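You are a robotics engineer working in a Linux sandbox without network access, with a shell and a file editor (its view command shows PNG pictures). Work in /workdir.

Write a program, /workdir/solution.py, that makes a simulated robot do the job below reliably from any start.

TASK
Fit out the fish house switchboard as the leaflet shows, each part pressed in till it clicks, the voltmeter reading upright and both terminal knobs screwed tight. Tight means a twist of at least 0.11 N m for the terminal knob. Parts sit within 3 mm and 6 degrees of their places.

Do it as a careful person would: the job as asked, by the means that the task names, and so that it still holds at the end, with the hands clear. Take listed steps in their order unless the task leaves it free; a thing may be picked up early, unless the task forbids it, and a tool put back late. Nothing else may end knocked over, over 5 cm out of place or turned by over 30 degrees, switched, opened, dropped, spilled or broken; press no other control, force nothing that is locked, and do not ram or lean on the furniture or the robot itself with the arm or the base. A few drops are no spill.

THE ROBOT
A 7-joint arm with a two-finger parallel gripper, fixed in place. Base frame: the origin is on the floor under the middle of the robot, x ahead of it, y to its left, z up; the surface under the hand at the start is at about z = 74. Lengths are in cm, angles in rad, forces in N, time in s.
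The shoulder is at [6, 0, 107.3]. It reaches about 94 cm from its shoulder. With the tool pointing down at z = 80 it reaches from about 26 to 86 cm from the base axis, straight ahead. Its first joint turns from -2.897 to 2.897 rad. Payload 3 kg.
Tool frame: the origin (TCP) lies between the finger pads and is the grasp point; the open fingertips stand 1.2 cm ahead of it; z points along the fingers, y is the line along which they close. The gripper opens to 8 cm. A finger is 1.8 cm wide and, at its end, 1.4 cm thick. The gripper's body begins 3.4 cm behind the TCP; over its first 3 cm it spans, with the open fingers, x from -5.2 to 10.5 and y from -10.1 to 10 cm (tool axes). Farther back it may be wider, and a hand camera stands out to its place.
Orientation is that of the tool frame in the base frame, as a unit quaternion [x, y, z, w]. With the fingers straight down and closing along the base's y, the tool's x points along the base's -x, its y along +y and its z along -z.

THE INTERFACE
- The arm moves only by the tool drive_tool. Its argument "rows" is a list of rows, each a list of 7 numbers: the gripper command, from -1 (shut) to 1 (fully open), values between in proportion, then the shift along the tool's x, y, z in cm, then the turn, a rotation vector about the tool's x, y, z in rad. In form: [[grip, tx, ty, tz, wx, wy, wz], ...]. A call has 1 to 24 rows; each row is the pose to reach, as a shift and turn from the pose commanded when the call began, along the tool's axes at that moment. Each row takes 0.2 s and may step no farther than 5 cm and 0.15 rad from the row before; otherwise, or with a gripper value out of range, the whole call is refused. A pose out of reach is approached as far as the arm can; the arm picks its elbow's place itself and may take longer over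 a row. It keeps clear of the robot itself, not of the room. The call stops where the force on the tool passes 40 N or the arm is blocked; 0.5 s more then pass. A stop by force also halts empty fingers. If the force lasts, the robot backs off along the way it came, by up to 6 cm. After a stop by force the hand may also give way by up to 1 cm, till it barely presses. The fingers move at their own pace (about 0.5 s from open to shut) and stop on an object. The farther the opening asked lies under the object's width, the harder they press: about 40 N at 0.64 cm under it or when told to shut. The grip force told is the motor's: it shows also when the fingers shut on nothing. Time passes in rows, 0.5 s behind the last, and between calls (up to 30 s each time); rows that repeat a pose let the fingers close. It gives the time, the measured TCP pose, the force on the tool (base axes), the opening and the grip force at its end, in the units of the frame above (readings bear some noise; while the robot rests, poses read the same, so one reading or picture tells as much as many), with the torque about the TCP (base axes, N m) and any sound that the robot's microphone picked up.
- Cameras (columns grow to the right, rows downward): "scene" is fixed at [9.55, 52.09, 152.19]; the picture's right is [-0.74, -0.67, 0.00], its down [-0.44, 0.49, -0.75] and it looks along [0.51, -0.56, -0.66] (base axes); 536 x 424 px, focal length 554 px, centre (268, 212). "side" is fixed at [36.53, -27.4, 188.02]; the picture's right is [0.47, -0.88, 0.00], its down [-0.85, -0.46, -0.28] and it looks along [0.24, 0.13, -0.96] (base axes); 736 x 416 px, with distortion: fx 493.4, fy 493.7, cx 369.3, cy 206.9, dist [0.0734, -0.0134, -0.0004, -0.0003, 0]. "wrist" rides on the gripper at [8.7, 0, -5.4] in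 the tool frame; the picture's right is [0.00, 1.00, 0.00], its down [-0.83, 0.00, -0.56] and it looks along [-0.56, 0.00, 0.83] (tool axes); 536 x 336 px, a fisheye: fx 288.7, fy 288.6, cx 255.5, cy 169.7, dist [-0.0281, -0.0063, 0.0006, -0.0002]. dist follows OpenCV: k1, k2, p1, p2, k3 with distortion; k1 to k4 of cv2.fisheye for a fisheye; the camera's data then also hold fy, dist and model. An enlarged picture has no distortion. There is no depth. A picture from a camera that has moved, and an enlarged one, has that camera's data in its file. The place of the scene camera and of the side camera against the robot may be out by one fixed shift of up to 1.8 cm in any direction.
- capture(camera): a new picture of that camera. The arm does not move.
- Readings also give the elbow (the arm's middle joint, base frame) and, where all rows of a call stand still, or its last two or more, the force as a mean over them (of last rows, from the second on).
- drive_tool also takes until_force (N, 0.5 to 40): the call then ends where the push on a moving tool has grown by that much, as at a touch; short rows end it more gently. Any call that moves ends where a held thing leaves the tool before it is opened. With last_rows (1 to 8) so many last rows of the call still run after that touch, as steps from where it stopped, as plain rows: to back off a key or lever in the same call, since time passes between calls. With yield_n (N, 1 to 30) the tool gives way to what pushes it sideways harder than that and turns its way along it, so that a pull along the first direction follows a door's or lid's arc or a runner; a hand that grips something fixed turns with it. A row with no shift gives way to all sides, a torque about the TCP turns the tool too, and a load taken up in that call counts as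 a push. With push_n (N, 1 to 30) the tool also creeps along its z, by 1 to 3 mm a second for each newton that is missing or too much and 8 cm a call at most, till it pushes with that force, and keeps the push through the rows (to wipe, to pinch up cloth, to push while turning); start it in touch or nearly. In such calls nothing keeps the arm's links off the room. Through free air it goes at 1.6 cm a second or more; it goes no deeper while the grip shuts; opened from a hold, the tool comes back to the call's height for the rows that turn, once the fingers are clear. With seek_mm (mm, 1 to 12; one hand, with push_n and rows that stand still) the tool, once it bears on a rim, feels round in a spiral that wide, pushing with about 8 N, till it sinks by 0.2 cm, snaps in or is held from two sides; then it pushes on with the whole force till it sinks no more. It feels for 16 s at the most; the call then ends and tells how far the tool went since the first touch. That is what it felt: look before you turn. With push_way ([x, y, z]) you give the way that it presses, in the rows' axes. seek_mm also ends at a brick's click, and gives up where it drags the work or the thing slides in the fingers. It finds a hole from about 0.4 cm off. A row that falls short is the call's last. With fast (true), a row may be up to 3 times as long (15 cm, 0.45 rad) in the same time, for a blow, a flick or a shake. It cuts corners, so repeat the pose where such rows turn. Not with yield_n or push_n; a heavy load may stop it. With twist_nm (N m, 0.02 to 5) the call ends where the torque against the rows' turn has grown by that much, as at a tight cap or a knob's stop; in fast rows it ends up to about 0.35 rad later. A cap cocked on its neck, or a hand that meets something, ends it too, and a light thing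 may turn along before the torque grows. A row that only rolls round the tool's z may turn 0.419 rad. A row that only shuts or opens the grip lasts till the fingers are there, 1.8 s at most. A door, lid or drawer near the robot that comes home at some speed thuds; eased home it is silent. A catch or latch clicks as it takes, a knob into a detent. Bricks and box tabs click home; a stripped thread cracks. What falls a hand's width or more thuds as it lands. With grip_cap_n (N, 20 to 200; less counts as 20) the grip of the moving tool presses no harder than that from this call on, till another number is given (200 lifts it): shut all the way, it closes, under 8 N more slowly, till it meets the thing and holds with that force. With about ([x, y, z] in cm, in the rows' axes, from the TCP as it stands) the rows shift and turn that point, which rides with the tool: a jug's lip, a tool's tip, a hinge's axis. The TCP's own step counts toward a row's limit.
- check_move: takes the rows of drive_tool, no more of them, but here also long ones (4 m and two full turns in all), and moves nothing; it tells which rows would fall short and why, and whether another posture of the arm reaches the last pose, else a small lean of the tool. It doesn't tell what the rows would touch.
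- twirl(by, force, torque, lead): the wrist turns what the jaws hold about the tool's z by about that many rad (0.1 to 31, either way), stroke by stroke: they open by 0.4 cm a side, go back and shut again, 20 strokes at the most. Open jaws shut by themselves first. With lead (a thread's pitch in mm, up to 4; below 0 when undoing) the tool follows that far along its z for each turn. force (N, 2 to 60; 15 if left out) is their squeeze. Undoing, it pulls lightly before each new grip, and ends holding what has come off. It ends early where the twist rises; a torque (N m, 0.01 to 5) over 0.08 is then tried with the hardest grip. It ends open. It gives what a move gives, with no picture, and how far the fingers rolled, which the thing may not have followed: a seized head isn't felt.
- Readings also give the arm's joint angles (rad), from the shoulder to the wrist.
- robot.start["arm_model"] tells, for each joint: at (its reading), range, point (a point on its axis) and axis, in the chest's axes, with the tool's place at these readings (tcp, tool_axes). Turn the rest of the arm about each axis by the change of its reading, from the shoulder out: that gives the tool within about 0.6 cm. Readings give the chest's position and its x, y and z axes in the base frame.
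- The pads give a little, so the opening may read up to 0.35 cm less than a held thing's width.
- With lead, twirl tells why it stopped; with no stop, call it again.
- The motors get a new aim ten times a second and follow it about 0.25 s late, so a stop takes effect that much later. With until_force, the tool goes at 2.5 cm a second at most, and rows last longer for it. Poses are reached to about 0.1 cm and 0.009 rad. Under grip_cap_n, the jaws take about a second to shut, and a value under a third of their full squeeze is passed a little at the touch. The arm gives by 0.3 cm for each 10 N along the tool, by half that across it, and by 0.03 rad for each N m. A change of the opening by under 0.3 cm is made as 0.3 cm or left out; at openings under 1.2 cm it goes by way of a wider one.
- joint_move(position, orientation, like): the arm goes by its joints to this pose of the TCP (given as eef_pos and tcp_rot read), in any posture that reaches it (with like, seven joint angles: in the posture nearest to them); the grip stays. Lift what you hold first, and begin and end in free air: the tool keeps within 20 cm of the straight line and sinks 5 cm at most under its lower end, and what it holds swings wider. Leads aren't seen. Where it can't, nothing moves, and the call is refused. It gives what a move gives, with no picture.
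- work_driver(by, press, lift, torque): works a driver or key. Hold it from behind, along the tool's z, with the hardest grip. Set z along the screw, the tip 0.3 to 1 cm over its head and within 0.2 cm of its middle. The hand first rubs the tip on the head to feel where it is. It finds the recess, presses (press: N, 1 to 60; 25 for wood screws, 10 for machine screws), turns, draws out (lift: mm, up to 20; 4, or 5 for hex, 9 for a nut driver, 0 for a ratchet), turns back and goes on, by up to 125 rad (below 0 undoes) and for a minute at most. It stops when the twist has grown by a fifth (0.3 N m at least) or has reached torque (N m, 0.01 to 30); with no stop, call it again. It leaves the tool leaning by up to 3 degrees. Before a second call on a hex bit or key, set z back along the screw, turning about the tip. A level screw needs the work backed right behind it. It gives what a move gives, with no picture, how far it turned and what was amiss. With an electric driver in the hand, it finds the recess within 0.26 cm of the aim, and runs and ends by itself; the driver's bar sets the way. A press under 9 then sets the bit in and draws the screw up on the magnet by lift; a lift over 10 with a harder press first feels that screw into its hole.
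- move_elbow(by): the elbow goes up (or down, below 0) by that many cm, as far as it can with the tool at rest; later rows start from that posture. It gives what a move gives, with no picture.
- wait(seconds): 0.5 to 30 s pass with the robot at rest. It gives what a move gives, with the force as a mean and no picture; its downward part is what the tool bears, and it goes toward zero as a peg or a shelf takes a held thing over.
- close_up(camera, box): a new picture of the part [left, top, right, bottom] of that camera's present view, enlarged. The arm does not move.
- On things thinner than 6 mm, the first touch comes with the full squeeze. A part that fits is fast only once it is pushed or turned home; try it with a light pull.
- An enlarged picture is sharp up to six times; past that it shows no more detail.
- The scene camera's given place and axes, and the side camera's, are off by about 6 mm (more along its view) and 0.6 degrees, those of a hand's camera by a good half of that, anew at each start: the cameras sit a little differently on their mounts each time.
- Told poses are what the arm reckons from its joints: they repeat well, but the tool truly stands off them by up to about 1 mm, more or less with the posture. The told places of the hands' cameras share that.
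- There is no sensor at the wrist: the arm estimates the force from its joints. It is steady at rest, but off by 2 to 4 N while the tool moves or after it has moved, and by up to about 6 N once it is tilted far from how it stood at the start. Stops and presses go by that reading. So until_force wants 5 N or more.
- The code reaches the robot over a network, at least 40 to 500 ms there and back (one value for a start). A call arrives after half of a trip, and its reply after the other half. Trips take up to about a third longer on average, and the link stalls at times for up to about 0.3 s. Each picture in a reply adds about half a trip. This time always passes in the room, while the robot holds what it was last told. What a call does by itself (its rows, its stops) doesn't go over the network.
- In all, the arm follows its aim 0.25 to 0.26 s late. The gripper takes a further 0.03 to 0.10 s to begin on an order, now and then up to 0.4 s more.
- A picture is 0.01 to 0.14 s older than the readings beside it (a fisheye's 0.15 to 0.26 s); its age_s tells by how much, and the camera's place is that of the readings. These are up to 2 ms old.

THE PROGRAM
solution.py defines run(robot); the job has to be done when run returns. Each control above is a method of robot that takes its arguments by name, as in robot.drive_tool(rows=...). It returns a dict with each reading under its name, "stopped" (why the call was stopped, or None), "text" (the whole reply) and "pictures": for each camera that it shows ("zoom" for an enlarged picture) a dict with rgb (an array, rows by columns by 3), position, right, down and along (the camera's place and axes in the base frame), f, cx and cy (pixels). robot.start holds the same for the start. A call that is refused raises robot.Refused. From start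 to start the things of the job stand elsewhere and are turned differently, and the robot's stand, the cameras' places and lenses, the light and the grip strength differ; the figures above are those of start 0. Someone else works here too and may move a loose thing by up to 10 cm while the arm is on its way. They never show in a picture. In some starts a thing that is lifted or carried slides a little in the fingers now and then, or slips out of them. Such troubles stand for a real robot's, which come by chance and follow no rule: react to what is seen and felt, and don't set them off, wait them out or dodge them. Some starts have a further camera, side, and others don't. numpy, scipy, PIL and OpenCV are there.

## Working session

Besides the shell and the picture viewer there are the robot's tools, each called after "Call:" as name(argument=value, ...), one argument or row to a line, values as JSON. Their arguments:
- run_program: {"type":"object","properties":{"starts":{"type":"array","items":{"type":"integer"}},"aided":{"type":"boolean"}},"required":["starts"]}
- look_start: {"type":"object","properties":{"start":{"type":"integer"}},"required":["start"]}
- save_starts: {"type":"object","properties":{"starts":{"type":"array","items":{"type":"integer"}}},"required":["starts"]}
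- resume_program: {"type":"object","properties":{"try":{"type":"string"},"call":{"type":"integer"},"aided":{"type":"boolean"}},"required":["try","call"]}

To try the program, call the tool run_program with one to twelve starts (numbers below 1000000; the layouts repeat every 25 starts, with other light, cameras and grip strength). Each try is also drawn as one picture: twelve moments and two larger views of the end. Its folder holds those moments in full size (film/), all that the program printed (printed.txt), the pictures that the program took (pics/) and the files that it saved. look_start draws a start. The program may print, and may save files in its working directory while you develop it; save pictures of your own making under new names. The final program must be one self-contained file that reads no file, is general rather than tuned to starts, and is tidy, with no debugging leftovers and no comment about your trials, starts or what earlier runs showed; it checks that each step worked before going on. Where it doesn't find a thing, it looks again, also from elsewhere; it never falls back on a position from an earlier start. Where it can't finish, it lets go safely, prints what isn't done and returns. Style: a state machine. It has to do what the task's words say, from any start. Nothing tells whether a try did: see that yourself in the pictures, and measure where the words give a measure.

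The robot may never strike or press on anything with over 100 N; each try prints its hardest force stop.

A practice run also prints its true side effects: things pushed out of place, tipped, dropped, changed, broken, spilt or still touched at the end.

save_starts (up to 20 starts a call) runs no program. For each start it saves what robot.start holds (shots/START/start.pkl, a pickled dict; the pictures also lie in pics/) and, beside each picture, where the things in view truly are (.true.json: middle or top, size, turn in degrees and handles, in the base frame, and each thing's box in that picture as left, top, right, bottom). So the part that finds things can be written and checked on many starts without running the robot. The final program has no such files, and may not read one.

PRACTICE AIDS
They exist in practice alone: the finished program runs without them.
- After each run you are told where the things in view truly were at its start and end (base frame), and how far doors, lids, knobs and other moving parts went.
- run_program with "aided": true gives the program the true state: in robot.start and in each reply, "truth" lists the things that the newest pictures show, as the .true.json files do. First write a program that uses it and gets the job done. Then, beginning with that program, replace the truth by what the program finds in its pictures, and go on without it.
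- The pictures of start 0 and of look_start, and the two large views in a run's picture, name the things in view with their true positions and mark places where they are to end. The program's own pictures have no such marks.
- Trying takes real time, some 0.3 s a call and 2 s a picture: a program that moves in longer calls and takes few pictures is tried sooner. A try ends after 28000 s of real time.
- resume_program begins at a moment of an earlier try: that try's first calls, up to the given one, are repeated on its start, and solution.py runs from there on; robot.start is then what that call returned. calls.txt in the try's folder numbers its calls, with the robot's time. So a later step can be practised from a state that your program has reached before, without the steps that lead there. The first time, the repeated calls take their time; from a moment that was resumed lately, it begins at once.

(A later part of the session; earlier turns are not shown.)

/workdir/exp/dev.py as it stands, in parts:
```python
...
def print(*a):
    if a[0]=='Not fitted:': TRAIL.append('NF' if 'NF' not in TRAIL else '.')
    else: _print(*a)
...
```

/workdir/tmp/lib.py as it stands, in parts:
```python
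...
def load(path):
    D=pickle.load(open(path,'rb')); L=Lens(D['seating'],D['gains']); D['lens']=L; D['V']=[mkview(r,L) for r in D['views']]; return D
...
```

```bash
cd /workdir && cat src/j_job.py | tail -n +231; cat src/e_hand.py
```

```text
        return {"bench": State.SET_DOWN, "rack": State.STAND_IN_RACK, "board": State.ALIGN}[transfer.onto]

    # ---- putting it down

    def set_down(self):
        hand, transfer = self.hand, self.transfer
        tool = transfer.goal @ inverse(self.held)
        if not hand.move(raised(tool, 0.3), 1.0, until_force=TOUCH):
            hand.feel_down(tool[2, 3] - 0.9, 0.55)
        if not self.holding():
            return State.RECOVER
        if hand.pose[2, 3] > tool[2, 3] + LONGEST_SLIDE:
            self.planner.taken.append(transfer.goal[:3, 3])
            return State.PUT_BACK
        self.let_go(transfer.grasp.opening)
        part = Part(self.kind, transfer.goal)
        self.planner.tried.append(part.middle)
        if part.is_at_rest:
            self.room.loose.append(part)
        else:
            self.scout.look_round(part.middle)
        return State.SURVEY if self.scout.leads else State.CHOOSE

    def put_back(self):
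        """Picks a free spot of the bench for a part that can't go where it was meant to."""
        self.journeys += 1
        self.hand.move(self.pilot.hover(self.hand.aim[None], self.load)[0])
        transfer = self.planner.putting_back(self.transfer, self.held)
        if transfer is None or self.journeys > JOURNEYS_A_STEP + 3:
            return State.RECOVER
        self.transfer = transfer
        return State.CARRY

    def lower(self, tool, offset):
        """Lowers the part, a little off a tool pose, till something bears it. Tells how far over that pose it stays."""
        hand, kind = self.hand, self.kind
        trial = pose(self.transfer.goal[:3, :2] @ offset) @ tool
        clear = raised(trial, kind.entry + 0.3)
        risen = raised(hand.aim, max(0, clear[2, 3] - hand.aim[2, 3]))
        hand.drive([risen, *straight(risen, clear), clear, *straight(clear, raised(trial, kind.entry - 0.5), 0.2)])
        if self.holding() and hand.pose[2, 3] - tool[2, 3] < kind.entry - 0.06:
            hand.sink(tool[2, 3] + kind.catch + 0.08)
        return hand.pose[2, 3] - tool[2, 3]

    def probe(self, tool, offsets):
        """Tries one offset after another, and tells whether the part sank in instead of bearing on a rim.

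        A part that stays only a little over its catch counts as sunk in where it stays clearly higher beside that spot.
        """
        kind, heights = self.kind, {}
        for offset in offsets:
            heights[offset] = self.lower(tool, offset)
            if not self.holding():
                return False
            if heights[offset] < kind.entry - min(0.7, (kind.entry - kind.catch) / 2):
                return True
            best = min(heights, key=heights.get)
            if self.transfer.onto == "board" and heights[best] < min(max(heights.values()) - 0.11, kind.catch + 0.25):
                if best == offset or self.lower(tool, best) < heights[best] + 0.05:
                    return self.holding()
                del heights[best]
        return False

    def stand_in_rack(self):
        """Makes sure that the fuse hasn't slid and that the rack hasn't moved, and sets the fuse into its slot."""
        slot = self.transfer.goal[:3, 3]
        view = self.hand.look(slot, 7)
        held, support = seen_in_hand(view, self.kind, self.held)
        if support > 0.6 and np.linalg.norm((held - self.held)[:3, 3]) > 0.3:
            self.held = held
        _, fit = refine(RACK, [view], self.room.rack, on_a_level(0.5, 3), 0.4,
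                        blockers=lambda _: moved(self.kind.solids, view.tool @ self.held))
        if fit.support < 0.35 or not self.probe(self.transfer.goal @ inverse(self.held), SLOT_OFFSETS):
            self.scout.look_round(slot)
            return State.PUT_BACK if self.holding() else State.RECOVER
        self.let_go(self.transfer.grasp.opening)
        self.room.loose.append(Part(self.kind, self.transfer.goal))
        return State.CHOOSE

    # ---- fitting it

    def align(self):
        """Measures, in one picture, how the part sits in the jaws and where its seat is."""
        hand, kind, transfer = self.hand, self.kind, self.transfer
        view = hand.look(apply(hand.aim @ self.held, (0, 0, -0.5 - kind.depth / 2)), kind.radius + 2)
        held, support = seen_in_hand(view, kind, self.held)
        if support > 0.5:
            self.held = held
        elif kind.family not in ("fuse", "cover"):
            return State.PUT_BACK
        if np.linalg.norm((self.held - transfer.held)[:3, 3]) > 0.5:
            return State.PUT_BACK
        in_the_way = moved(kind.solids, view.tool @ self.held) + [s for part in self.room.fitted for s in part.hull]
        spot = apply(inverse(self.room.board), transfer.goal[:3, 3])
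        board, fit = refine(BOARD, [view], self.room.board, [0.07, 0.07, 0.04, 0.001, 0.001, 0.002], 0.15,
                            middle=spot, blockers=lambda _: in_the_way)
        goal = board @ inverse(self.room.board) @ transfer.goal if fit.support > 0.5 else transfer.goal
        self.seated = goal @ inverse(self.held)
        return State.INSERT if self.has_room(self.seated) else State.PUT_BACK

    def has_room(self, seated):
        return self.pilot.hand_gaps(raised(seated, 0.45)[None], self.hand.opening, self.room.obstacles())[0] > 0.05

    def insert(self):
        self.hand.clicked = False
        if not self.probe(self.seated, SEAT_OFFSETS):
            return State.PUT_BACK if self.holding() else State.RECOVER
        if self.kind.family == "knob":
            return State.SCREW
        return State.TURN_UPRIGHT if self.kind.is_round and self.kind.repeat else State.PRESS

    def turn_upright(self):
        """Looks at the face of a round part that lies in its hole, and turns it till it reads upright."""
        hand, kind = self.hand, self.kind
        wanted = raised(self.transfer.goal, kind.catch)
        hand.ease()
        view = hand.look(apply(wanted, kind.top * Z), kind.radius + 1)
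        found, support = settle(view, kind, wanted, on_a_level(0.15, 10, 0.2), 0.2, self.scout.solids_near(wanted[:3, 3]))
        lacking = (heading(wanted[:3, 0]) - heading(found[:3, 0]) + kind.repeat / 2) % kind.repeat - kind.repeat / 2
        if not self.holding():
            return State.RECOVER
        if abs(lacking) < UPRIGHT or support < 0.5:
            return State.PRESS
        self.journeys += 1
        turned = about(hand.aim, apply(inverse(hand.aim), found[:3, 3]), [0, 0, 0, 0, 0, np.radians(lacking)])
        if self.journeys < JOURNEYS_A_STEP and self.has_room(turned) and hand.glide_to(turned):
            return State.TURN_UPRIGHT
        return State.PUT_BACK

    def press(self):
        self.is_fast = self.hand.press()
        self.let_go(self.transfer.grasp.width + RELEASE)
        return State.CHECK if self.is_fast else State.PRESS_ON_TOP

    def press_on_top(self):
        """Presses with the shut fingertips, which bear more than a grip does."""
        hand, goal = self.hand, self.transfer.goal
        touching = pose(apply(goal, (self.kind.top + TIP) * Z), hand.aim[:3, :3])
        hand.move(raised(touching, self.kind.entry + 1))
        hand.set_jaws(0)
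        hand.feel_down(touching[2, 3] - 0.5, 0.5)
        self.is_fast = hand.press()
        hand.move(raised(touching, self.kind.entry + 1))
        return State.CHECK

    def screw(self):
        """Turns the knob till the twist rises twice in a row, and gives it a last firm turn. One that binds early is undone."""
        hand, turned, binds = self.hand, 0.0, 0
        start = hand.pose[:3, 3]
        hand.move(raised(hand.aim, start[2] - hand.aim[2, 3] - 0.15))
        while binds < 2 and turned < MOST_TURN and hand.opening > 1:
            rolled, bound = hand.twirl(15, KNOB_TWIST, THREAD_PITCH)
            turned, binds = turned + max(rolled, 1), (binds + 1) * bound
            hand.move(pose(start - min(turned * THREAD_PITCH / (20 * np.pi), self.kind.catch) * Z, hand.aim[:3, :3]))
        self.is_fast = binds == 2 and turned > LEAST_TURN
        if self.is_fast:
            hand.tighten(32, LAST_TWIST)
        elif hand.opening > 1:
            hand.twirl(-min(turned + 3, 25), LAST_TWIST, THREAD_PITCH)
        self.let_go(self.transfer.grasp.opening)
        return State.CHECK

    def check(self):
        """Counts a part as fitted only if it clicked or went tight. Any other is taken up again."""
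        if self.is_fast:
            self.room.fitted.append(Part(self.kind, self.transfer.goal))
            self.journeys = self.searches = self.looks = 0
            self.planner.failed.clear()
            self.planner.tried.clear()
        else:
            self.room.loose.append(Part(self.kind, raised(self.transfer.goal, self.kind.catch)))
        return State.CHOOSE

    # ---- when things go wrong, and at the end

    def recover(self):
        """Lays down what the hand may hold, and has the part looked for round the hand."""
        hand = self.hand
        self.journeys += 1
        if self.room is None:
            return State.FIND_BOARD
        hand.aim = hand.pose
        if self.holding():
            hand.move(raised(hand.aim, self.room.bench - self.load.lowest(hand.aim[None])[0] - 0.5), 0.5, until_force=TOUCH)
            self.let_go(self.transfer.grasp.opening)
        self.held = None
        self.scout.look_round(hand.pose[:3, 3])
        return State.SURVEY if self.journeys < JOURNEYS_A_STEP else State.FINISH

    def finish(self):
        self.hand.command_jaws(FULL_OPENING)
        if self.room:
            self.travel(self.pilot.viewpoints(self.room.on_bench(0, -16), 36))
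        return State.DONE


def run(robot):
    Job(robot).run()
# ---------------------------------------------------------------- the hand

ROW_SHIFT, ROW_TURN, ROWS_A_CALL = 4.5, 0.13, 24
SIDE_GIVE = 0.016

# A press goes by these depths under the touch and steps for a row. The last one is brisk, to outrun the force stop.
PRESSES = [(0.6, 0.3), (1.0, 0.3), (1.35, 0.3), (1.7, 0.3), (2.0, 0.3), (2.9, 1.0)]
WRIST_PICTURE, WRIST_CENTRE, WRIST_F = (536, 336), np.array([255.5, 169.7]), 288.7


def straight(start, end, step=ROW_SHIFT):
    """Evenly spaced poses from just after the start up to the end."""
    shift = end[:3, 3] - start[:3, 3]
    spin = Rotation.from_matrix(end[:3, :3] @ start[:3, :3].T).as_rotvec()
    count = max(1, int(np.ceil(max(np.linalg.norm(shift) / step, np.linalg.norm(spin) / ROW_TURN))))
    shares = np.arange(1, count + 1)[:, None] / count
    return list(poses_from(start[:3, 3] + shares * shift, Rotation.from_rotvec(shares * spin).as_matrix() @ start[:3, :3]))


class Hand:
    """The robot's controls in terms of poses, with its newest readings."""

    def __init__(self, robot):
        self.robot, self.arm, self.lens = robot, Kinematics(robot.start), Lens()
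        self.asked, self.clicked = FULL_OPENING, False
        self.note(robot.start)
        self.aim = self.pose

    def note(self, reply):
        self.reply = reply
        self.pose = pose(reply["eef_pos"], Rotation.from_quat(reply["tcp_rot"]).as_matrix())
        self.joints, self.force = np.array(reply["joint angles"]), np.array(reply["ft_force"])
        self.opening = reply["gripper_width"]
        self.clicked |= "snap" in str(reply.get("heard"))
        self.steady = False
        return reply["stopped"]

    def drive(self, path, **options):
        """Goes through the poses, a row for each, and tells why it was stopped, if it was."""
        path = list(path)
        while path:
            sixes = [as_six(inverse(self.aim) @ target) for target in path[:ROWS_A_CALL]]
            steps = np.linalg.norm(np.diff(sixes, axis=0)[:, 3:], axis=1)
            count = 1 + np.argmax(np.r_[steps > 0.148, True])
            rows = [[2 * self.asked / FULL_OPENING - 1, *six.tolist()] for six in sixes[:count]]
            if self.note(self.robot.drive_tool(rows=rows, **options)):
                self.aim = self.pose
                return self.reply["stopped"]
            self.aim, path = path[count - 1], path[count:]
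        return None

    def move(self, target, step=ROW_SHIFT, **options):
        return self.drive(straight(self.aim, target, step), **options)

    def arrived(self):
        miss = as_six(inverse(self.aim) @ self.pose)
        if self.reply["stopped"] or np.linalg.norm(miss[:3]) > 0.4 or np.linalg.norm(miss[3:]) > 0.025:
            self.aim = self.pose
            return False
        return True

    def glide_to(self, target, step=ROW_SHIFT, **options):
        """Goes straight through free air, and tells whether it got there."""
        self.move(target, step, **options)
        return self.arrived()

    def swing_to(self, target, joints, splits=2):
        """Goes by the joints through free air, in parts if the whole is refused, and tells whether it got there."""
        if self.asked > 0 and abs(self.asked - self.opening) > 0.4:
            self.drive([self.aim])
        try:
            self.note(self.robot.joint_move(position=target[:3, 3].tolist(), like=joints.tolist(),
                                            orientation=Rotation.from_matrix(target[:3, :3]).as_quat().tolist()))
        except self.robot.Refused:
            halfway = (self.joints + joints) / 2
            return (splits > 0 and self.swing_to(self.arm.forward(halfway[None])[0][0], halfway, splits - 1)
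                    and self.swing_to(target, joints, splits - 1))
        self.aim = target
        return self.arrived()

    def command_jaws(self, opening):
        """Sets the opening that goes with the coming moves."""
        self.asked = float(np.clip(opening, 0, FULL_OPENING))

    def set_jaws(self, opening):
        self.command_jaws(opening)
        self.drive([self.aim])

    def feel_down(self, lowest, step):
        """Sinks step by step, down to a height at the most, and tells whether something bears the hand."""
        while self.aim[2, 3] > lowest + 0.01:
            stopped = self.move(raised(self.aim, -min(step, self.aim[2, 3] - lowest)), 0.25)
            if stopped or self.pose[2, 3] - self.aim[2, 3] > 0.14:
                return True
        return False

    def ease(self):
        """Takes off a push."""
        if np.linalg.norm((self.pose - self.aim)[:3, 3]) > 0.08:
            self.move(pose(self.pose[:3, 3], self.aim[:3, :3]))

    def sink(self, lowest):
        """Pushes down lightly, giving way to the sides, as long as the hand sinks and is over a height."""
        before = np.inf
        while lowest < self.pose[2, 3] < before - 0.05:
            before = self.pose[2, 3]
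            self.move(pose((*SIDE_GIVE * self.force[:2], before - 0.65 - self.aim[2, 3])) @ self.aim, 0.3)

    def press(self):
        """Presses down harder and harder, giving way to the sides, and tells whether something clicked."""
        touching, slant = pose(self.pose[:3, 3], self.aim[:3, :3]), np.zeros(2)
        for depth, step in PRESSES:
            for _ in range(3):
                if self.clicked:
                    return True
                height = touching[2, 3]
                if not self.move(pose((*slant * depth, -depth)) @ touching, step):
                    slant += SIDE_GIVE * self.force[:2] / depth
                touching[2, 3] = min(height, self.pose[2, 3])
                if touching[2, 3] > height - 0.2:
                    break
        return self.clicked

    def twirl(self, by, torque, pitch):
        """Turns what the jaws hold along its thread, for some strokes. Tells how far, and whether the twist stopped it."""
        stopped = self.note(self.robot.twirl(by=by, force=15, torque=torque, lead=pitch * float(np.sign(by))))
        self.aim = self.pose
        self.command_jaws(self.opening)
        return abs(self.reply["fingers rolled"]), "torque" in str(stopped)

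    def tighten(self, degrees, torque):
        """Reaches back with open jaws, shuts them hard and turns slowly, up to a twist."""
        start = self.aim
        self.move(start @ turn(Z, -degrees))
        self.set_jaws(0)
        self.drive([start @ turn(Z, back) for back in np.linspace(-degrees, 0, 15)], twist_nm=torque)

    def look(self, point=None, half=None):
        """An enlarged wrist picture: of all that lies ahead, or of so many cm round a point."""
        if not self.steady:
            self.note(self.robot.wait(seconds=0.5))
            self.steady = True
        frame = [55, 0, 456, 320]
        if point is not None:
            ahead = apply(inverse(self.pose @ CAMERA_MOUNT @ self.lens.seating), point)
            middle = WRIST_CENTRE + WRIST_F * unit(ahead[:2]) * np.radians(angle_between(ahead, Z))
            size = np.clip(WRIST_F * np.arctan(half / np.linalg.norm(ahead)), 25, 160)
            middle = np.clip(middle, (size, 12), np.subtract(WRIST_PICTURE, (size, 12)))
            sizes = np.array([size, min(size, middle[1], WRIST_PICTURE[1] - middle[1])])
            frame = [int(edge) for edge in (*(middle - sizes), *(middle + sizes))]
        picture = self.robot.close_up(camera="wrist", box=frame)["pictures"]["zoom"]
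        return View(picture, self.lens, self.pose, self.opening)
```

```bash
cd /workdir && cat src/g_finding.py; cat tmp/gstat2.py; cat tmp/ps.sh
```

```text
# ---------------------------------------------------------------- finding things

SURE = 0.72
TUMBLED_SLANTS, TUMBLED_HEIGHTS = (12, 35, 60, 85, 115, 150), (1.1, 2.1, 3.3)


def find_board(view, bench):
    """The board's pose in a wide picture, or None."""
    middle = view.on_level(view.centre - (0, 0.1 * view.f), bench + BOARD_HEIGHT)[0]
    attitudes = [pose(middle[2] * Z) @ turn(Z, yaw) for yaw in range(0, 360, 6)]
    match = best_of(search(view, [solid for solid in BOARD if solid.radius > 1], attitudes, middle, 36, 0.6))
    board, fit = refine(BOARD, [view], match.pose, on_a_level(1, 5, 0.5), 1.0, spacing=0.3)
    return board if fit.support > 0.55 and fit.length > 100 else None


def calibrate(lens, room, views, reach, height_spread):
    """Fits the camera's seating and the board's pose together, and tells how well they agree with the pictures."""
    seating, board = lens.seating, room.board
    fit = align(BOARD, views, lambda x, view: inverse(view.told @ seating @ nudge(x[:6])) @ about(board, (0, 0, 0), x[6:]),
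                [0.6] * 3 + [0.012] * 3 + on_a_level(1, 3, height_spread), reach, spacing=0.25)
    lens.seating, room.board = seating @ nudge(fit.values[:6]), about(board, (0, 0, 0), fit.values[6:])
    return fit.support


def find_leaflet(view, room):
    """The leaflet's pose behind the board, or None."""
    attitudes = [pose(room.bench * Z) @ turn(Z, heading(room.board[:3, 0]) + yaw) for yaw in range(-24, 25, 3)]
    match = best_of(search(view, LEAFLET_FOOT, attitudes, room.on_bench(0, 20), 20, 0.6,
                           hidden_by=moved(BOARD, room.board)))
    leaflet, fit = refine(LEAFLET, [view], match.pose, on_a_level(1, 3), 1.0, spacing=0.4)
    return leaflet if fit.support > 0.5 and fit.length > 25 else None


def find_rack(view, room):
    """The likeliest pose of the rack, which is told from the bench only by its slits, of which one may be hidden."""
    step, middle = 0.15, view.on_level(view.centre, room.bench + RACK_HEIGHT)[0]
    rgb, shown, _ = view.flatten(middle, 30, step, room.fixtures(rack=False))
    timber = cv2.blur(tones_of(rgb)[..., 0] * shown, (21, 21)) > 0.75
    slits = cv2.morphologyEx(np.log(rgb.sum(2) + 30), cv2.MORPH_BLACKHAT, np.ones((5, 5), np.uint8))
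    slits = cv2.dilate(slits, np.ones((3, 3), np.uint8)) * timber
    best = Match(0.08, 0, None)
    for yaw in range(0, 180, 2):
        marks = apply(turn(Z, yaw), [(x + dx, y, 0) for x, y in RACK_SLOTS for dx in (-0.5, 0, 0.5)])
        shown = np.array([np.roll(slits, -np.round(mark[1::-1] / step).astype(int), (0, 1)) for mark in marks])
        scores = np.partition(shown.reshape(len(RACK_SLOTS), 3, *slits.shape).min(1), 1, axis=0)[:2].mean(0)
        _, score, _, where = cv2.minMaxLoc(cv2.blur(scores, (3, 3)))
        if score > best.score:
            best = Match(score, 0, pose(middle + (*(np.array(where) - len(scores) // 2) * step, 0)) @ turn(Z, yaw))
    return best.pose


def foreign_pixels(view, room):
    """Which pixels look at the bench from near enough, and which of those show something else."""
    pixels = np.indices(view.shape)[::-1].reshape(2, -1).T
    spots = view.on_level(pixels, room.bench)
    near = np.linalg.norm(spots - view.eye, axis=1) < min(55, 2.2 * (view.eye[2] - room.bench))
    within = (np.abs(apply(inverse(room.board), spots)[:, :2]) < BENCH_HALF).all(1)
    looked = (near & within).reshape(view.shape) & view.open_pixels(room.fixtures(rack=False))
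    looked = ndimage.binary_erosion(looked, iterations=3)
    return looked, looked & ndimage.binary_opening(view.tones[..., 0] < 0.5, np.ones((3, 3)))


def blobs(view, mask, level):
    """The middle and the radius of each patch of the mask that is large enough for a part."""
    labels, count = ndimage.label(ndimage.binary_closing(mask, iterations=2))
    found = []
    for label in range(1, count + 1):
        spots = view.on_level(np.argwhere(labels == label)[:, ::-1], level)
        middle = spots.mean(0)
        if len(spots) * (np.linalg.norm(middle - view.eye) / view.f) ** 2 > 0.4:
            found.append((middle, np.linalg.norm(spots - middle, axis=1).max()))
    return found


def in_plain_view(view, middle, radius):
    """Whether a patch is seen steeply enough, with room round it that neither the hand nor the frame cuts off."""
    ring = view.project(middle + (radius + 0.6) * np.array([X, Y, -X, -Y, 0 * X])).astype(int)
    return (angle_between(view.eye - middle, Z) < 46 and ring.min() >= 0 and ring.max() < min(view.shape)
            and ring[-1, 1] > view.centre[1] - 0.7 * view.f and view.open_pixels()[ring[:, 1], ring[:, 0]].all())


def marks_of(kind):
    """Points spread over the dark prints on a part's face."""
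    marks = []
    for solid in kind.solids:
        if solid.paint in ("ink", "red print"):
            a, b, c, d = solid.points[4:]
            marks += [a + along * (d - a) + across * (b - a + along * (c - d - b + a))
                      for along in np.linspace(0.1, 0.9, 5) for across in (0.25, 0.5, 0.75)]
    return np.array(marks)


def turned_to_marks(view, kind, guess):
    """A round part's pose, turned about its axis till its prints lie on the darkest spots."""
    marks = marks_of(kind)
    if not kind.is_round or not len(marks) or angle_between(guess[:3, 2], view.eye - guess[:3, 3]) > 70:
        return guess
    turns = [guess @ turn(Z, yaw) for yaw in range(0, kind.repeat, 2)]
    where = view.project(np.array([apply(turned, marks) for turned in turns])).astype(np.float32)
    return turns[np.log(cv2.remap(view.colours(1.5)[..., 1], where, None, cv2.INTER_LINEAR) + 8).sum(1).argmin()]


def right_way_round(view, kind, guess):
    """A pose turned end for end where need be. A knob has a dark hole in its foot, and a cover dark letters on its top."""
    slant = angle_between(guess[:3, 2], view.eye - apply(guess, kind.middle))
    if abs(slant - 90) < 20:
        return guess
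    spots = [[(x, y, kind.top * (slant < 90)) for x in np.linspace(-0.6, 0.6, 41)] for y in np.linspace(-0.2, 0.2, 9)]
    where = view.project(apply(guess, np.array(spots))).astype(np.float32)
    light = cv2.remap(view.colours(), where, None, cv2.INTER_LINEAR).max(2) + 4
    on_both_sides = np.minimum(np.maximum.accumulate(light, 1), np.maximum.accumulate(light[:, ::-1], 1)[:, ::-1])
    dip = np.percentile(light / on_both_sides, 10)
    shows_top = dip < 0.85 if kind.family == "cover" else dip > 0.52
    return guess if shows_top == (slant < 90) else guess @ pose(kind.top * Z) @ UPSIDE_DOWN


def settle(view, kind, guess, spread, reach, others):
    """A part's pose near a guess, and the share of its outline that is found there."""
    turned = right_way_round if kind.family in ("knob", "cover") else turned_to_marks
    for stage in (reach, 0.1):
        guess, fit = refine(kind.solids, [view], turned(view, kind, guess), spread, stage,
                            middle=kind.middle, spacing=kind.radius / 20, blockers=lambda _: others)
    return guess, fit.support * min(1, fit.length / (2 * kind.radius))


def rough_matches(view, kind, middle, reach, level, others):
    """The best few matches of each way in which a kind of part can rest on a level near a point."""
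    for rest in kind.rests:
        standing = abs(rest[2, 2]) > 0.9
        yaws = range(0, (kind.repeat or 1) if standing else 360, 10)
        centre = view.on_level(view.project(middle), level + 1.3 * apply(rest, kind.middle)[2])[0]
        matches = search(view, kind.solids, [pose(level * Z) @ turn(Z, yaw) @ rest for yaw in yaws], centre,
                         max(reach, 0.8 * kind.radius), max(0.06, kind.radius / 25), hidden_by=others)
        scores = np.array([match.score for match in matches])
        peaks = np.flatnonzero((scores >= np.roll(scores, 1)) & (scores >= np.roll(scores, -1)))
        yield from (matches[i] for i in peaks[np.argsort(-scores[peaks])][:1 if standing and kind.is_round else 4])


def resting_guesses(view, room, middle, reach, kinds, others):
    """Kinds of parts with their matches, on all the levels that may bear them near a point."""
    guesses = []
    for level in room.levels_at(view, middle):
        higher = [solid for solid in others if solid.points[:, 2].max() > level + 0.7]
        areas = view.flat_tones(middle, reach + 1, 0.1, higher).sum((0, 1)) * 0.1 ** 2
        guesses += [(kind, match) for kind in kinds if areas[TONES.index(kind.colour)] > 0.25
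                    for match in rough_matches(view, kind, middle, reach, level, higher)
                    if match.share > 0.4 and room.bears(Part(kind, match.pose))]
    return guesses


def seated_guesses(view, seats, others):
    """The same for parts that lie loosely in seats of their kind."""
    guesses = []
    for kind, seat in seats:
        higher = [solid for solid in others if solid.points[:, 2].max() > seat[2, 3] + kind.top]
        showing = [solid for solid in kind.solids if solid.middle[2] > 0]
        attitude = pose((seat[2, 3] + kind.catch) * Z, seat[:3, :3])
        guesses += [(kind, *search(view, showing, [attitude], apply(seat, kind.top * Z), 0.2, 0.08, higher))]
    return [(kind, match) for kind, match in guesses if match.share > 0.55]


def tumbled_guesses(view, room, kind, point, reach):
    """The same for a part that lies askew over a point of the board, at a few slants and heights."""
    guesses = []
    for slant, height, roll in itertools.product(TUMBLED_SLANTS, TUMBLED_HEIGHTS, (0,) if kind.is_round else (0, 90)):
        centre = np.r_[point[:2], room.board[2, 3] + height]
        askew = turn(Y, slant) @ turn(Z, roll) @ pose(-kind.middle)
        attitudes = [pose(centre[2] * Z) @ turn(Z, yaw) @ askew for yaw in range(0, 360, 10)]
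        guesses += [(kind, best_of(search(view, kind.solids, attitudes, centre, reach, max(0.08, kind.radius / 20))))]
    return [(kind, match) for kind, match in guesses if match.share > 0.65]


def best_guess(view, guesses, others, lean=0.002, is_likely=lambda part: True):
    """The part that the best of some guesses settles into, and the share of its outline that is found.

    It is free to lean by about that many rad from the way it was guessed to rest.
    """
    best, best_merit = (None, 0.0), 0.0
    for kind, match in sorted(guesses, key=lambda guess: -guess[1].score)[:14]:
        if match.score > max(0.2, best_merit):
            reach = max(0.4, kind.radius / 5) if lean > 0.1 else 0.25
            spread = [max(0.3, 0.7 * reach)] * 2 + [max(0.03, lean * kind.radius), lean, lean, 0.18]
            found, support = settle(view, kind, match.pose, spread, reach, others)
            if support > 0.55 and match.score * support ** 2 > best_merit and is_likely(Part(kind, found)):
                best, best_merit = (Part(kind, found), support), match.score * support ** 2
    return best


def touches(part, others):
    return Blocks(others).gaps_to(Blocks(part.kind.hull), part.pose[None])[0] < 0.2


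def novelty(view, part):
    """The share of a part's pixels that its paints fit better than those of the things that are known to be there."""
    gains = view.evidence_for(part.kind.solids, part.pose) - view.accounted
    covered = view.shadow_of(part.solids)
    return (gains[covered] > 0.5).sum() / (covered.sum() + 1)


def recognise(view, room, middle, reach, kinds, others):
    """The part that best explains what shows near a point, or None. It may lean on one of the other solids."""
    if room.is_over_board(middle):
        return recognise_on_board(view, room, middle, reach, kinds, others)
    resting = resting_guesses(view, room, middle, reach, kinds, others)
    part, support = best_guess(view, resting, others)
    if support < SURE and others:
        leaning_part, better = best_guess(view, resting, others, 0.3, lambda guess: touches(guess, others))
        return leaning_part if better > SURE + 0.08 else part
    return part


def recognise_on_board(view, room, middle, reach, kinds, others):
    """The same for a part that has fallen into a seat, onto a level spot or askew on whatever is there."""
    def is_new(guess):
        return novelty(view, guess) > (0.05 if guess.kind is OUTLET and guess.slant < 25 else 0.22)

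    def is_propped(guess):
        return guess.middle[2] > room.board[2, 3] + guess.kind.radius / 5 and touches(guess, others) and is_new(guess)

    known = moved(BOARD[1:], room.board) + [solid for fitted in room.fitted for solid in fitted.solids]
    view.accounted = view.evidence_for(known, np.eye(4))
    resting = resting_guesses(view, room, middle, reach, kinds, others)
    seats = [(kind, seat) for kind in kinds for seat in room.open_seats(kind)
             if np.linalg.norm((seat[:3, 3] - middle)[:2]) < reach + 1]
    part, support = best_guess(view, resting, others, is_likely=is_new)
    seated_part, seated_support = best_guess(view, seated_guesses(view, seats, others), others, 0.2, is_new)
    if max(support, seated_support) > SURE + 0.1:
        return seated_part if seated_support > support - 0.1 else part
    places = [(kind, seat[:3, 3], 1.2) for kind, seat in seats] + [(kind, middle, reach) for kind in kinds]
    groups = [resting] + [tumbled_guesses(view, room, *place) for place in places]
    askew = [best_guess(view, group, others, 0.3, is_propped) for group in groups]
    askew = [(part, support - 0.08 * (part.kind in (RELAY, COVER))) for part, support in askew if part]
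    part, support = max([(part, support), (seated_part, seated_support)] + askew, key=lambda best: best[1])
    return part if support >= SURE else None


def centred(held, kind, width):
    """A part's pose in the tool's frame, once the jaws have pushed it to their middle and squared it up."""
    if width is None:
        return held
    across = Y if kind.is_round else max((side * held[:3, axis] for axis in (0, 1) for side in (1, -1)), key=Y.__matmul__)
    middle = apply(held, kind.middle)
    squared = pose(middle) @ nudge(np.r_[0, 0, 0, np.cross(across, Y)]) @ pose(-middle) @ held
    return pose(-middle[1] * Y) @ squared


def seen_in_hand(view, kind, expected):
    """The pose of the part that the jaws hold, in the tool's frame, and the share of its outline that is found.

    Where it doesn't show as expected, it is also looked for as if it had slid down between the pads.
    """
    to_camera, down = inverse(view.camera) @ view.tool, -view.tool[2, :3] * (1, 0, 1)
    spread = [0.15, 0.05, 0.3, 0.01, 0.06, 0.1 if kind.is_round else 0.01]
    best, best_support = expected, 0.0
    for slide in np.arange(0, LONGEST_SLIDE, 0.35):
        held = pose(slide * down) @ expected
        for reach in (0.3, 0.1):
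            fit = align(kind.solids, [view], lambda values, _: to_camera @ about(held, kind.middle, values), spread,
                        reach, spacing=kind.radius / 25)
            held = about(held, kind.middle, fit.values)
        if not slide or fit.support > max(best_support + 0.15, SURE):
            best, best_support = held, fit.support
        if best_support > 0.8:
            break
    return best, best_support


from lib import *
import re,collections
R=[]
for d in sorted(sum((glob.glob('/workdir/runs/%s_*'%r) for r in sys.argv[1:]),[])):
    L=open(d+'/log.txt').read()
    for m in re.finditer(r'>> (\d+) (\w+ fuse) \[(.*?)\] sl(\d+) y\S+ -> (\w+) \[.*?\] tilt (\S+) width (\S+)\nAPPROACH c(\d+)(.*?)(?=\nCHOOSE|\Z)',L,re.S):
        if not 25<int(m[4])<135 or '\nGRASP' not in m[9]: continue
        g=m[9].split('\nGRASP')[1]; g=re.split(r'\n[A-Z_]+ c',g)[0]; ws=[float(w) for w in re.findall(r' w (\S+)',g)]
        f=d+'/st_%04d_approach.pkl'%int(m[8])
        if not os.path.exists(f): continue
        t=state(f).transfer; P=t.part; T=t.grasp.tool
        loc=inverse(P.pose)[:3,:3]@T[:3,1]
        if abs(P.pose[2,1])<0.9: continue
        ang=np.degrees(np.arctan2(abs(loc[2]),abs(loc[0])))
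        # contact patch of the pads at the fuse's mid thickness, in the fuse's frame along "ahead"
        ahead=np.cross(Z,T[:3,1]); ahead*=np.sign(ahead@P.pose[:3,2]+1e-9)
        pts=apply(T,np.c_[PAD[:,0],0*PAD[:,0],PAD[:,1]]); pts=pts[pts[:,2]<P.floor+0.42]
        s=(pts-P.middle)@ahead
        R.append((round(ang/10)*10,round(s.min(),1),round(s.max(),1),int(m[6]),min(ws),d.split('/')[-1].replace('start',''),m[8],t.onto))
pickle.dump(R,open('g2.pkl','wb'))
S=collections.defaultdict(list)
for r in R: S[(r[0],r[1],r[2])].append(r)
for k in sorted(S): v=S[k]; w=np.array([x[4] for x in v]); print(*k,'t',sorted({x[3] for x in v}),'n',len(v),'fail',(w<0.25).sum(),'w',np.unique(w.round(1)))
cd /workdir/tmp; export OMP_NUM_THREADS=1
timeout 560 python plansim.py $(seq 0 12) > p0.txt 2>&1 &
timeout 560 python plansim.py $(seq 13 24) > p1.txt 2>&1; wait
cat p0.txt p1.txt | cut -c1-420 | grep -v "^[0-9] [0-9.]* low" | awk '{ if ($0 ~ /FAIL|NOROUTE|LOOP|Error/) print; else printf "%s %s %s;", $1,$2,$6 }'; echo; cat p0.txt p1.txt | grep -o "ra[0-9]*\|be[0-9]\+" | sort | uniq -c | tr -s '\n ' ' '
```

```bash
cd /workdir/tmp && export OMP_NUM_THREADS=1 && python - <<'E'
import pickle,collections,numpy as np
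R=pickle.load(open('g2.pkl','rb'))
S=collections.defaultdict(list)
for r in R: S[(r[0],r[1],r[2],r[7])].append(r)
for k in sorted(S): v=S[k]; w=np.array([x[4] for x in v]); print(*k,'t',sorted({x[3] for x in v}),'n',len(v),'fail',(w<0.25).sum(),[ (x[5],x[6]) for x in v if x[4]<0.25])
E
```

```text
0 -1.0 0.8 bench t [6] n 6 fail 0 []
0 -0.9 0.9 bench t [0] n 1 fail 0 []
0 -0.8 1.0 bench t [6] n 1 fail 0 []
0 -0.4 1.4 bench t [6] n 2 fail 0 []
0 -0.4 1.5 bench t [-12, 12] n 18 fail 1 [('040_107', '358')]
0 -0.3 1.6 bench t [-6, 6] n 15 fail 0 []
0 -0.2 1.6 bench t [0] n 125 fail 4 [('040_102', '107'), ('042_115', '307'), ('043_57', '228'), ('043_62', '66')]
0 -0.1 1.7 bench t [-6, 6] n 19 fail 0 []
0 -0.0 1.3 bench t [18] n 7 fail 0 []
0 -0.0 1.8 bench t [-12, 12] n 14 fail 0 []
0 0.1 1.2 bench t [-24, 24] n 8 fail 0 []
0 0.1 1.4 bench t [18] n 6 fail 0 []
0 0.1 1.9 bench t [6] n 1 fail 0 []
0 0.2 1.3 bench t [-24, 24] n 3 fail 0 []
0 0.2 2.1 bench t [6] n 1 fail 0 []
0 0.3 1.1 rack t [50] n 333 fail 0 []
10 -0.9 0.9 bench t [0] n 1 fail 0 []
10 -0.1 0.7 bench t [18] n 1 fail 0 []
20 -0.9 0.9 bench t [0] n 4 fail 0 []
20 -0.8 1.0 bench t [-6] n 1 fail 0 []
30 -1.6 0.2 bench t [0] n 1 fail 0 []
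30 -0.9 0.9 bench t [0] n 3 fail 0 []
30 -0.8 1.0 bench t [-6, 6] n 4 fail 0 []
30 -0.8 1.1 bench t [-12] n 1 fail 0 []
40 -1.1 0.8 bench t [-12] n 1 fail 0 []
40 -0.9 0.9 bench t [0] n 3 fail 0 []
40 -0.8 1.0 bench t [-6, 6] n 4 fail 0 []
40 -0.6 0.5 bench t [24] n 2 fail 1 [('043_54', '51')]
40 -0.6 0.8 bench t [18] n 2 fail 0 []
50 -1.5 0.3 bench t [6] n 1 fail 0 []
50 -1.1 0.8 bench t [-12] n 1 fail 0 []
50 -0.9 0.9 bench t [0] n 5 fail 0 []
50 -0.8 1.0 bench t [6] n 1 fail 0 []
50 -0.6 0.5 bench t [24] n 1 fail 1 [('036_54', '745')]
50 -0.4 0.4 bench t [32] n 1 fail 0 []
60 -1.1 0.8 bench t [-12] n 3 fail 2 [('035_26', '177'), ('043_51', '170')]
60 -1.0 0.8 bench t [-6, 6] n 3 fail 0 []
60 -0.9 0.9 bench t [0] n 4 fail 0 []
60 -0.8 1.0 bench t [-6, 6] n 2 fail 0 []
70 -0.9 0.9 bench t [0] n 1 fail 0 []
70 -0.8 1.1 bench t [-12] n 3 fail 0 []
80 -1.0 0.8 bench t [-6, 6] n 4 fail 0 []
80 -0.9 0.9 bench t [0] n 6 fail 0 []
80 -0.8 1.0 bench t [6] n 4 fail 0 []
80 -0.6 0.8 bench t [18] n 2 fail 0 []
90 -1.7 0.2 bench t [0] n 2 fail 0 []
90 -1.1 0.8 bench t [12] n 1 fail 0 []
90 -1.0 0.8 bench t [-6, 6] n 7 fail 0 []
90 -0.9 0.9 bench t [0] n 7 fail 0 []
90 -0.8 0.6 bench t [18] n 1 fail 0 []
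90 -0.8 1.0 bench t [-6, 6] n 6 fail 0 []
90 -0.8 1.1 bench t [-12] n 2 fail 0 []
90 -0.6 0.5 bench t [-24, 24] n 2 fail 0 []
90 -0.6 0.8 bench t [18] n 2 fail 0 []
90 -0.5 0.6 bench t [24] n 1 fail 0 []
```

```bash
cd /workdir && cat src/f_room.py; cat tmp/plansim.py
```

```text
# ---------------------------------------------------------------- the room

@dataclass(eq=False)
class Part:
    kind: Kind
    pose: np.ndarray

    @property
    def middle(self):
        return apply(self.pose, self.kind.middle)

    @property
    def slant(self):
        return angle_between(self.pose[:3, 2], Z)

    @property
    def floor(self):
        return apply(self.pose, self.kind.points)[:, 2].min()

    @property
    def is_at_rest(self):
        return any(abs(self.slant - angle_between(rest[:3, 2], Z)) < 4 for rest in self.kind.rests)

    @property
    def hull(self):
        return moved(self.kind.hull, self.pose)

    @property
    def solids(self):
        return moved(self.kind.solids, self.pose)


@dataclass
class Room:
    """What is known of the bench and of all that is on it."""
    board: np.ndarray
    leaflet: np.ndarray = None
    rack: np.ndarray = None
    loose: list = field(default_factory=list)
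    fitted: list = field(default_factory=list)

    @property
    def bench(self):
        return self.board[2, 3] - BOARD_HEIGHT

    def on_bench(self, x, y, height=0.0):
        return np.array([*apply(self.board, (x, y, 0))[:2], self.bench + height])

    def is_over_board(self, point):
        x, y, z = apply(inverse(self.board), point)
        return abs(x) < BOARD_SIZE[0] / 2 and abs(y) < BOARD_SIZE[1] / 2 and z > -0.5

    def is_on_rack(self, part):
        return part.floor > self.bench + 0.5 and not self.is_over_board(part.middle)

    def is_in_slot(self, part):
        slots = [] if self.rack is None else apply(self.rack, [(*slot, 0) for slot in RACK_SLOTS])
        return (part.kind.family == "fuse" and part.slant < 25
                and any(np.linalg.norm(slot - part.pose[:3, 3]) < 0.5 for slot in slots))

    def bears(self, part):
        """Whether the part would rest on what is under it, and not fall through a hole."""
        drop = cast(self.fixtures(), part.middle + 50 * Z, -Z[None])[1][0] - 50
        under = max(self.bench, part.middle[2] - drop)
        to_hole = np.linalg.norm(apply(inverse(self.board), part.middle)[:2] - (ROUND_HOLES + ROCKER_HOLES), axis=1).min()
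        falls = part.kind.radius < 1.5 and to_hole < 0.9 and under < self.board[2, 3] + 2 * RIM_HEIGHT
        return (abs(part.floor - under) < 0.4 and not falls) or self.is_in_slot(part)

    def open_seats(self, kind):
        """The free seats into which a part of this kind may fall."""
        return [self.board @ seat for other, seat in STEPS[len(self.fitted):] if other.family == kind.family]

    def levels_at(self, view, point):
        """The heights on which a thing may rest that shows at this point."""
        if self.is_over_board(point):
            return ([self.board[2, 3], self.board[2, 3] + SOCKET_HEIGHT]
                    + [part.floor + COVER.top for part in self.fitted if part.kind is COVER])
        rack_top = self.bench + RACK_HEIGHT
        over = view.on_level(view.project(point), rack_top)
        near_rack = self.rack is not None and (np.abs(apply(inverse(self.rack), over)) < np.add(RACK_SIZE, 3)[[0, 1, 1]] / 2).all()
        return [self.bench] + [rack_top, rack_top - FUSES["red"].depth] * bool(near_rack)

    def fixtures(self, rack=True):
        """All that stays where it is. Till the leaflet is found, it is taken to stand right behind the board."""
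        guesses = [self.board @ pose((x, 12, -BOARD_HEIGHT)) for x in (-12, 12)]
        solids = moved(BOARD, self.board)
        for leaflet in guesses if self.leaflet is None else [self.leaflet]:
            solids += moved(LEAFLET + EASEL, leaflet)
        solids += moved(RACK, self.rack) if rack and self.rack is not None else []
        return solids + [solid for part in self.fitted for solid in part.hull]

    def obstacles(self, without=()):
        loose = [solid for part in self.loose if part not in without for solid in part.hull]
        return Blocks(self.fixtures() + moved(WALLS, self.board) + loose)

    def holes(self):
        """The air over the half of the board that has holes in it, into which a small part could fall."""
        return Blocks([box((COLUMNS[1], 0), (17, 18), 0, 40, "any").moved(self.board)])


# ---------------------------------------------------------------- ways through the room

BODY_BLOCKS, FINGER_BLOCKS = Blocks(HAND_BODY, 0.1), Blocks(fingers(0))
ROLL_SPARE, OVER_PARTS = 0.16, 5.2
LIFTS, BULGES = (0, 2, 4, 7, 11, 16, 23), (0, 6, -6, 12, -12, 20, -20, 30, -30)


class Pilot:
    """Finds poses and paths in which the arm keeps clear of the room."""

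    def __init__(self, hand, room):
        self.hand, self.arm, self.room = hand, hand.arm, room

    def hand_gaps(self, tools, openings, world):
        boxes = np.tile(FINGER_BLOCKS.poses, (len(tools), 1, 1, 1))
        boxes[:, :, 1, 3] += np.sign(boxes[:, :, 1, 3]) * np.reshape(openings, (-1, 1)) / 2
        return np.min([world.gaps(tools[:, None] @ boxes, FINGER_BLOCKS.halves), world.gaps_to(BODY_BLOCKS, tools),
                       BODY_BLOCKS.lowest(tools) - self.room.bench + 0.2], 0)

    def links_clear(self, joints, world):
        links, halves = self.arm.links(joints)
        lowest = links[:, 0, 2, 3] - np.abs(links[:, 0, 2, :3]) @ halves[0]
        return (world.gaps(links, halves) > 0.8) & (lowest > self.room.bench + 0.5)

    def arm_fits(self, tools, world):
        """Whether the arm reaches each pose, with some play left in its wrist and its links clear of the room."""
        joints, reached = self.arm.solve(tools)
        reached &= (joints[:, 6] > self.arm.low[6] + ROLL_SPARE) & (joints[:, 6] < self.arm.high[6] - ROLL_SPARE)
        reached &= (joints[:, 5] > WRIST_BEND + 0.04) & (np.abs(joints[:, 4]) < WRIST_SWIVEL - 0.1)
        return reached & self.links_clear(joints, world)

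    def hover(self, tools, load=None):
        """The poses right over these in which the hand and its load pass over any loose part."""
        lowest = np.min([blocks.lowest(tools) for blocks in (FINGER_BLOCKS, BODY_BLOCKS, load) if blocks], 0)
        return poses_from(tools[:, :3, 3] + np.outer(np.maximum(self.room.bench + OVER_PARTS - lowest, 2.5), Z),
                          tools[:, :3, :3])

    def ways_to(self, goal):
        """Lists of stops, each a pose with its joint angles, the shortest list first.

        The first stop lies right over the hand and the last right over the goal. One more may bow the way to a side.
        """
        arm, start = self.arm, self.hand.aim
        tops = min(start[2, 3], goal[2, 3]) + np.array(LIFTS)
        ups, overs = (np.array([raised(end, max(0, top - end[2, 3])) for top in tops]) for end in (start, goal))
        (firsts, _), (lasts, reached) = arm.solve(ups, self.hand.joints), arm.solve(overs)
        means, aside = (firsts + lasts) / 2, unit(np.cross(Z, (goal - start)[:3, 3]))
        ways = [(LIFTS[i], [(ups[i], firsts[i]), (overs[i], lasts[i])]) for i in np.flatnonzero(reached)]
        halfway = (ups[:, :3, 3] + overs[:, :3, 3]) / 2
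        middles = np.concatenate([poses_from(halfway + bulge * aside, arm.forward(means)[0][:, :3, :3]) for bulge in BULGES])
        between, passed = arm.solve(middles, np.tile(means, (len(BULGES), 1)))
        for k in np.flatnonzero(passed & np.tile(reached, len(BULGES))):
            bulge, i = BULGES[k // len(LIFTS)], k % len(LIFTS)
            ways.append((LIFTS[i] + 5 + 0.3 * abs(bulge),
                         [(ups[i], firsts[i]), (middles[k], between[k]), (overs[i], lasts[i])]))
        return [stops for _, stops in sorted(ways, key=lambda way: way[0])]

    def keeps_near_line(self, stops):
        """Whether each swing stays as near to the straight line as the robot asks for."""
        for (start, first), (end, last) in zip(stops, stops[1:]):
            places = self.arm.forward(np.linspace(first, last, 9))[0][:, :3, 3]
            if (np.linalg.norm(places - np.linspace(start[:3, 3], end[:3, 3], 9), axis=1).max() > 16
                    or places[:, 2].min() < min(start[2, 3], end[2, 3]) - 4):
                return False
        return True

    def route(self, goal, world, load=None, shunned=None):
        """The stops on a short clear way to the goal, or None. The load also keeps out of the shunned blocks."""
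        ways, opening = self.ways_to(goal), max(self.hand.opening, self.hand.asked)
        at_ends = self.hand_gaps(np.array([self.hand.aim, goal]), opening, world).min()
        for margin in (1.2, np.clip(at_ends - 0.1, 0.05, 0.4)):
            for stops in ways:
                joints = self.arm.sweep([angles for _, angles in stops])
                tools = self.arm.forward(joints)[0]
                lowest = min(blocks.lowest(tools).min() for blocks in (FINGER_BLOCKS, BODY_BLOCKS, load) if blocks)
                if lowest < self.room.bench + OVER_PARTS - 0.7:
                    continue
                gaps = self.hand_gaps(tools, opening, world)
                if load:
                    gaps = np.minimum(gaps, world.gaps_to(load, tools))
                if load and shunned and margin > 1:
                    gaps = np.minimum(gaps, shunned.gaps_to(load, tools) + margin)
                if gaps.min() >= margin and self.links_clear(joints, world).all() and self.keeps_near_line(stops):
                    return stops
        return None

    def efforts(self, tools, start=None):
        """How much of a journey it is to each pose, roughly in seconds."""
        start = self.hand.aim if start is None else start
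        return (np.abs(self.arm.roll_for(tools) - self.arm.roll_for(start[None])) * 1.5
                + np.arccos(np.clip(tools[:, :3, 2] @ start[:3, 2], -1, 1))
                + np.linalg.norm(tools[:, :3, 3] - start[:3, 3], axis=1) / 22)

    def viewpoints(self, target, distance, facing=None, tilts=(0, 24, 45)):
        """Poses from which the camera looks down on a point, the handiest first."""
        tools, costs = [], []
        for side, tilt in itertools.product(range(0, 360, 30), tilts):
            tool = leaning((0, 0, 0), side + heading(target - self.arm.shoulder), tilt)
            camera = tool @ CAMERA_MOUNT @ turn(X, 10)
            eye = target - distance * camera[:3, 2]
            blocked = cast(self.room.fixtures(), eye, camera[None, :3, 2])[1][0] < distance - 2
            tools.append(pose(eye - camera[:3, 3]) @ tool)
            costs.append(abs(tilt - 24) / 15 + 20 * blocked + (0 if facing is None else abs(wrapped(side - facing)) / 3))
        tools, world = np.array(tools), self.room.obstacles()
        good = (self.hand_gaps(tools, FULL_OPENING, world) > 2) & self.arm_fits(tools, world)
        order = np.argsort(costs + self.efforts(tools))
        return list(tools[order[good[order]]])


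from lib import *
B=pickle.load(open('/workdir/tmp/boards2.pkl','rb'))
ST=Counter()
class FH:
    def __init__(s,st): s.arm=Kinematics(st); s.aim=leaning((45,0,100),180,10); s.joints=s.arm.solve(s.aim)[0][0]; s.opening=8; s.asked=0
def layout(s,rng):
    b=B[s].copy(); room=Room(b,None,b@pose((27,-9,-2.4))); fu=[FUSES[c] for c in FUSE_COLOURS]; ro=list(ROCKERS.values())
    for t in truth(s):
        n=t['name']; k={'flat fuse':lambda:fu.pop(0),'rocker switch':lambda:ro.pop(0),'fuse cover':lambda:COVER,'cube relay':lambda:RELAY,'voltmeter':lambda:VOLTMETER,'usb charger':lambda:CHARGER,'power outlet':lambda:OUTLET,'dome lamp':lambda:LAMP}[n]()
        r=k.rests[t['tilt']>20]; yaw=t['yaw'] if t['tilt']<20 else t['yaw']+(-90 if n=='flat fuse' else 180)-heading(r[:3,2])
        room.loose.append(Part(k,pose((*t['centre'][:2],74))@turn(Z,yaw)@r))
    for p in room.loose:
        BB=Blocks(moved(BOARD,b)+moved(RACK,room.rack))
        while BB.gaps_to(Blocks(p.kind.hull),p.pose[None])[0]<2.0:
            q=apply(inverse(b),p.middle); q2=q-(27,-9,0)
            if abs(q2[0])<9 and abs(q2[1])<6.5: d=unit(q2*(1/6.4**2,1/3.6**2,0))
            else: d=X*np.sign(q[0]) if abs(q[0])-15>abs(q[1])-9.5 else Y*np.sign(q[1])
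            p.pose=pose(0.3*b[:3,:3]@d)@p.pose
    for y in range(16,28):
        room.leaflet=b@pose((-2,y,-4.2)); L=Blocks(moved(LEAFLET+EASEL,room.leaflet))
        if min(L.gaps_to(Blocks(p.kind.hull),p.pose[None])[0] for p in room.loose)>1.5: break
    need=[k for k,_ in STEPS]
    for p in room.loose: need.remove(p.kind)
    for k in need:
        while True:
            P=pose(room.on_bench(rng.uniform(0,42),rng.uniform(-30,20)))@turn(Z,rng.uniform(0,360))@k.rests[k.family in('fuse','relay','rocker') or k is LAMP]
            if room.obstacles().gaps_to(Blocks(k.hull),P[None])[0]>1.5 and np.linalg.norm(P[:2,3]-(6,0))<86: break
        room.loose.append(Part(k,P))
    return room
def why(pi,T,world,load):
    h=pi.hand; W=pi.ways_to(T); print('from',h.aim[:3,3],h.joints,'to',T[:3,3],h.arm.solve(T),len(W),'load',load is not None)
    for st in W[:30:4]:
        q=pi.arm.sweep([a for _,a in st]); t=pi.arm.forward(q)[0]
        print(len(st),st[0][0][2,3].round(),'low',min(b.lowest(t).min() for b in (FINGER_BLOCKS,BODY_BLOCKS,load) if b).round(1),'gap',pi.hand_gaps(t,h.opening,world).min().round(1),pi.links_clear(q,world).all(),pi.keeps_near_line(st))
def sim(s,room,verbose=False):
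    h=FH(pickle.load(open(f'/workdir/shots/{s%25}/start.pkl','rb'))); pi=Pilot(h,room); pl=Planner(pi); log=[]; t0=time.process_time(); tmax=0
    def go(T,world,load=None):
        p=pi.route(T,world,load)
        if p is None: log.append("NOROUTE"); pickle.dump((h.aim,h.joints,T,h.opening),open(f"nr{s}.pkl","wb")); why(pi,T,world,load)
        else: ST[(len(p),int(p[0][0][2,3]>h.aim[2,3]),int(p[-1][0][2,3]>T[2,3]))]+=1
        h.aim=T; h.joints=h.arm.solve(T)[0][0]
    for k,(kind,seat) in enumerate(STEPS):
        seat=room.board@seat; w=''
        for n in range(9):
            t1=time.process_time(); parts=[p for p in room.loose if p.kind is kind]
            plans=[t for t in (pl.plan(p,seat) for p in parts) if t]; c=''
            if plans: t=min(plans,key=lambda t:t.to_follow*20+t.cost)
            else: t=pl.clearing(parts,seat); c='C'
            tmax=max(tmax,time.process_time()-t1)
            if not t: log.append(f'FAIL {kind.name} {[(apply(inverse(room.board),p.middle)[:2].round(),round(np.linalg.norm(p.middle[:2]-(6,0)))) for p in parts]}'); room.loose.remove(parts[0]); break
            tilt=angle_between(t.grasp.tool[:3,2],-Z); w+=c+t.onto[:2]+('%d'%round(tilt) if tilt>1 else '')+('~' if t.grasp.width is None else '')+'.'
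            h.opening=t.grasp.opening; go(pi.hover(t.grasp.tool[None])[0],room.obstacles()); h.aim=t.grasp.tool
            room.loose.remove(t.part); load=Blocks(moved(t.part.kind.hull,t.held)); T=t.goal@inverse(t.held); h.opening=t.grasp.width or t.grasp.opening-1.3
            go(raised(T,t.part.kind.entry+1.5) if t.onto!='bench' else pi.hover(T[None],load)[0],room.obstacles(),load); h.aim=pi.hover(raised(T,3)[None])[0]
            (room.fitted if t.onto=='board' else room.loose).append(Part(t.part.kind,t.goal))
            if t.onto=='board': break
        else: log.append('LOOP')
        log.append(w)
    print(s,'n=%d cpu %.0f max %.1f'%(sum(w.count('.') for w in log if 'FAIL' not in w),time.process_time()-t0,tmax),' '.join(log),flush=True)
if __name__=='__main__':
    for s in map(int,sys.argv[1:]): sim(s,layout(s,np.random.default_rng(s)))
    print(ST)
```

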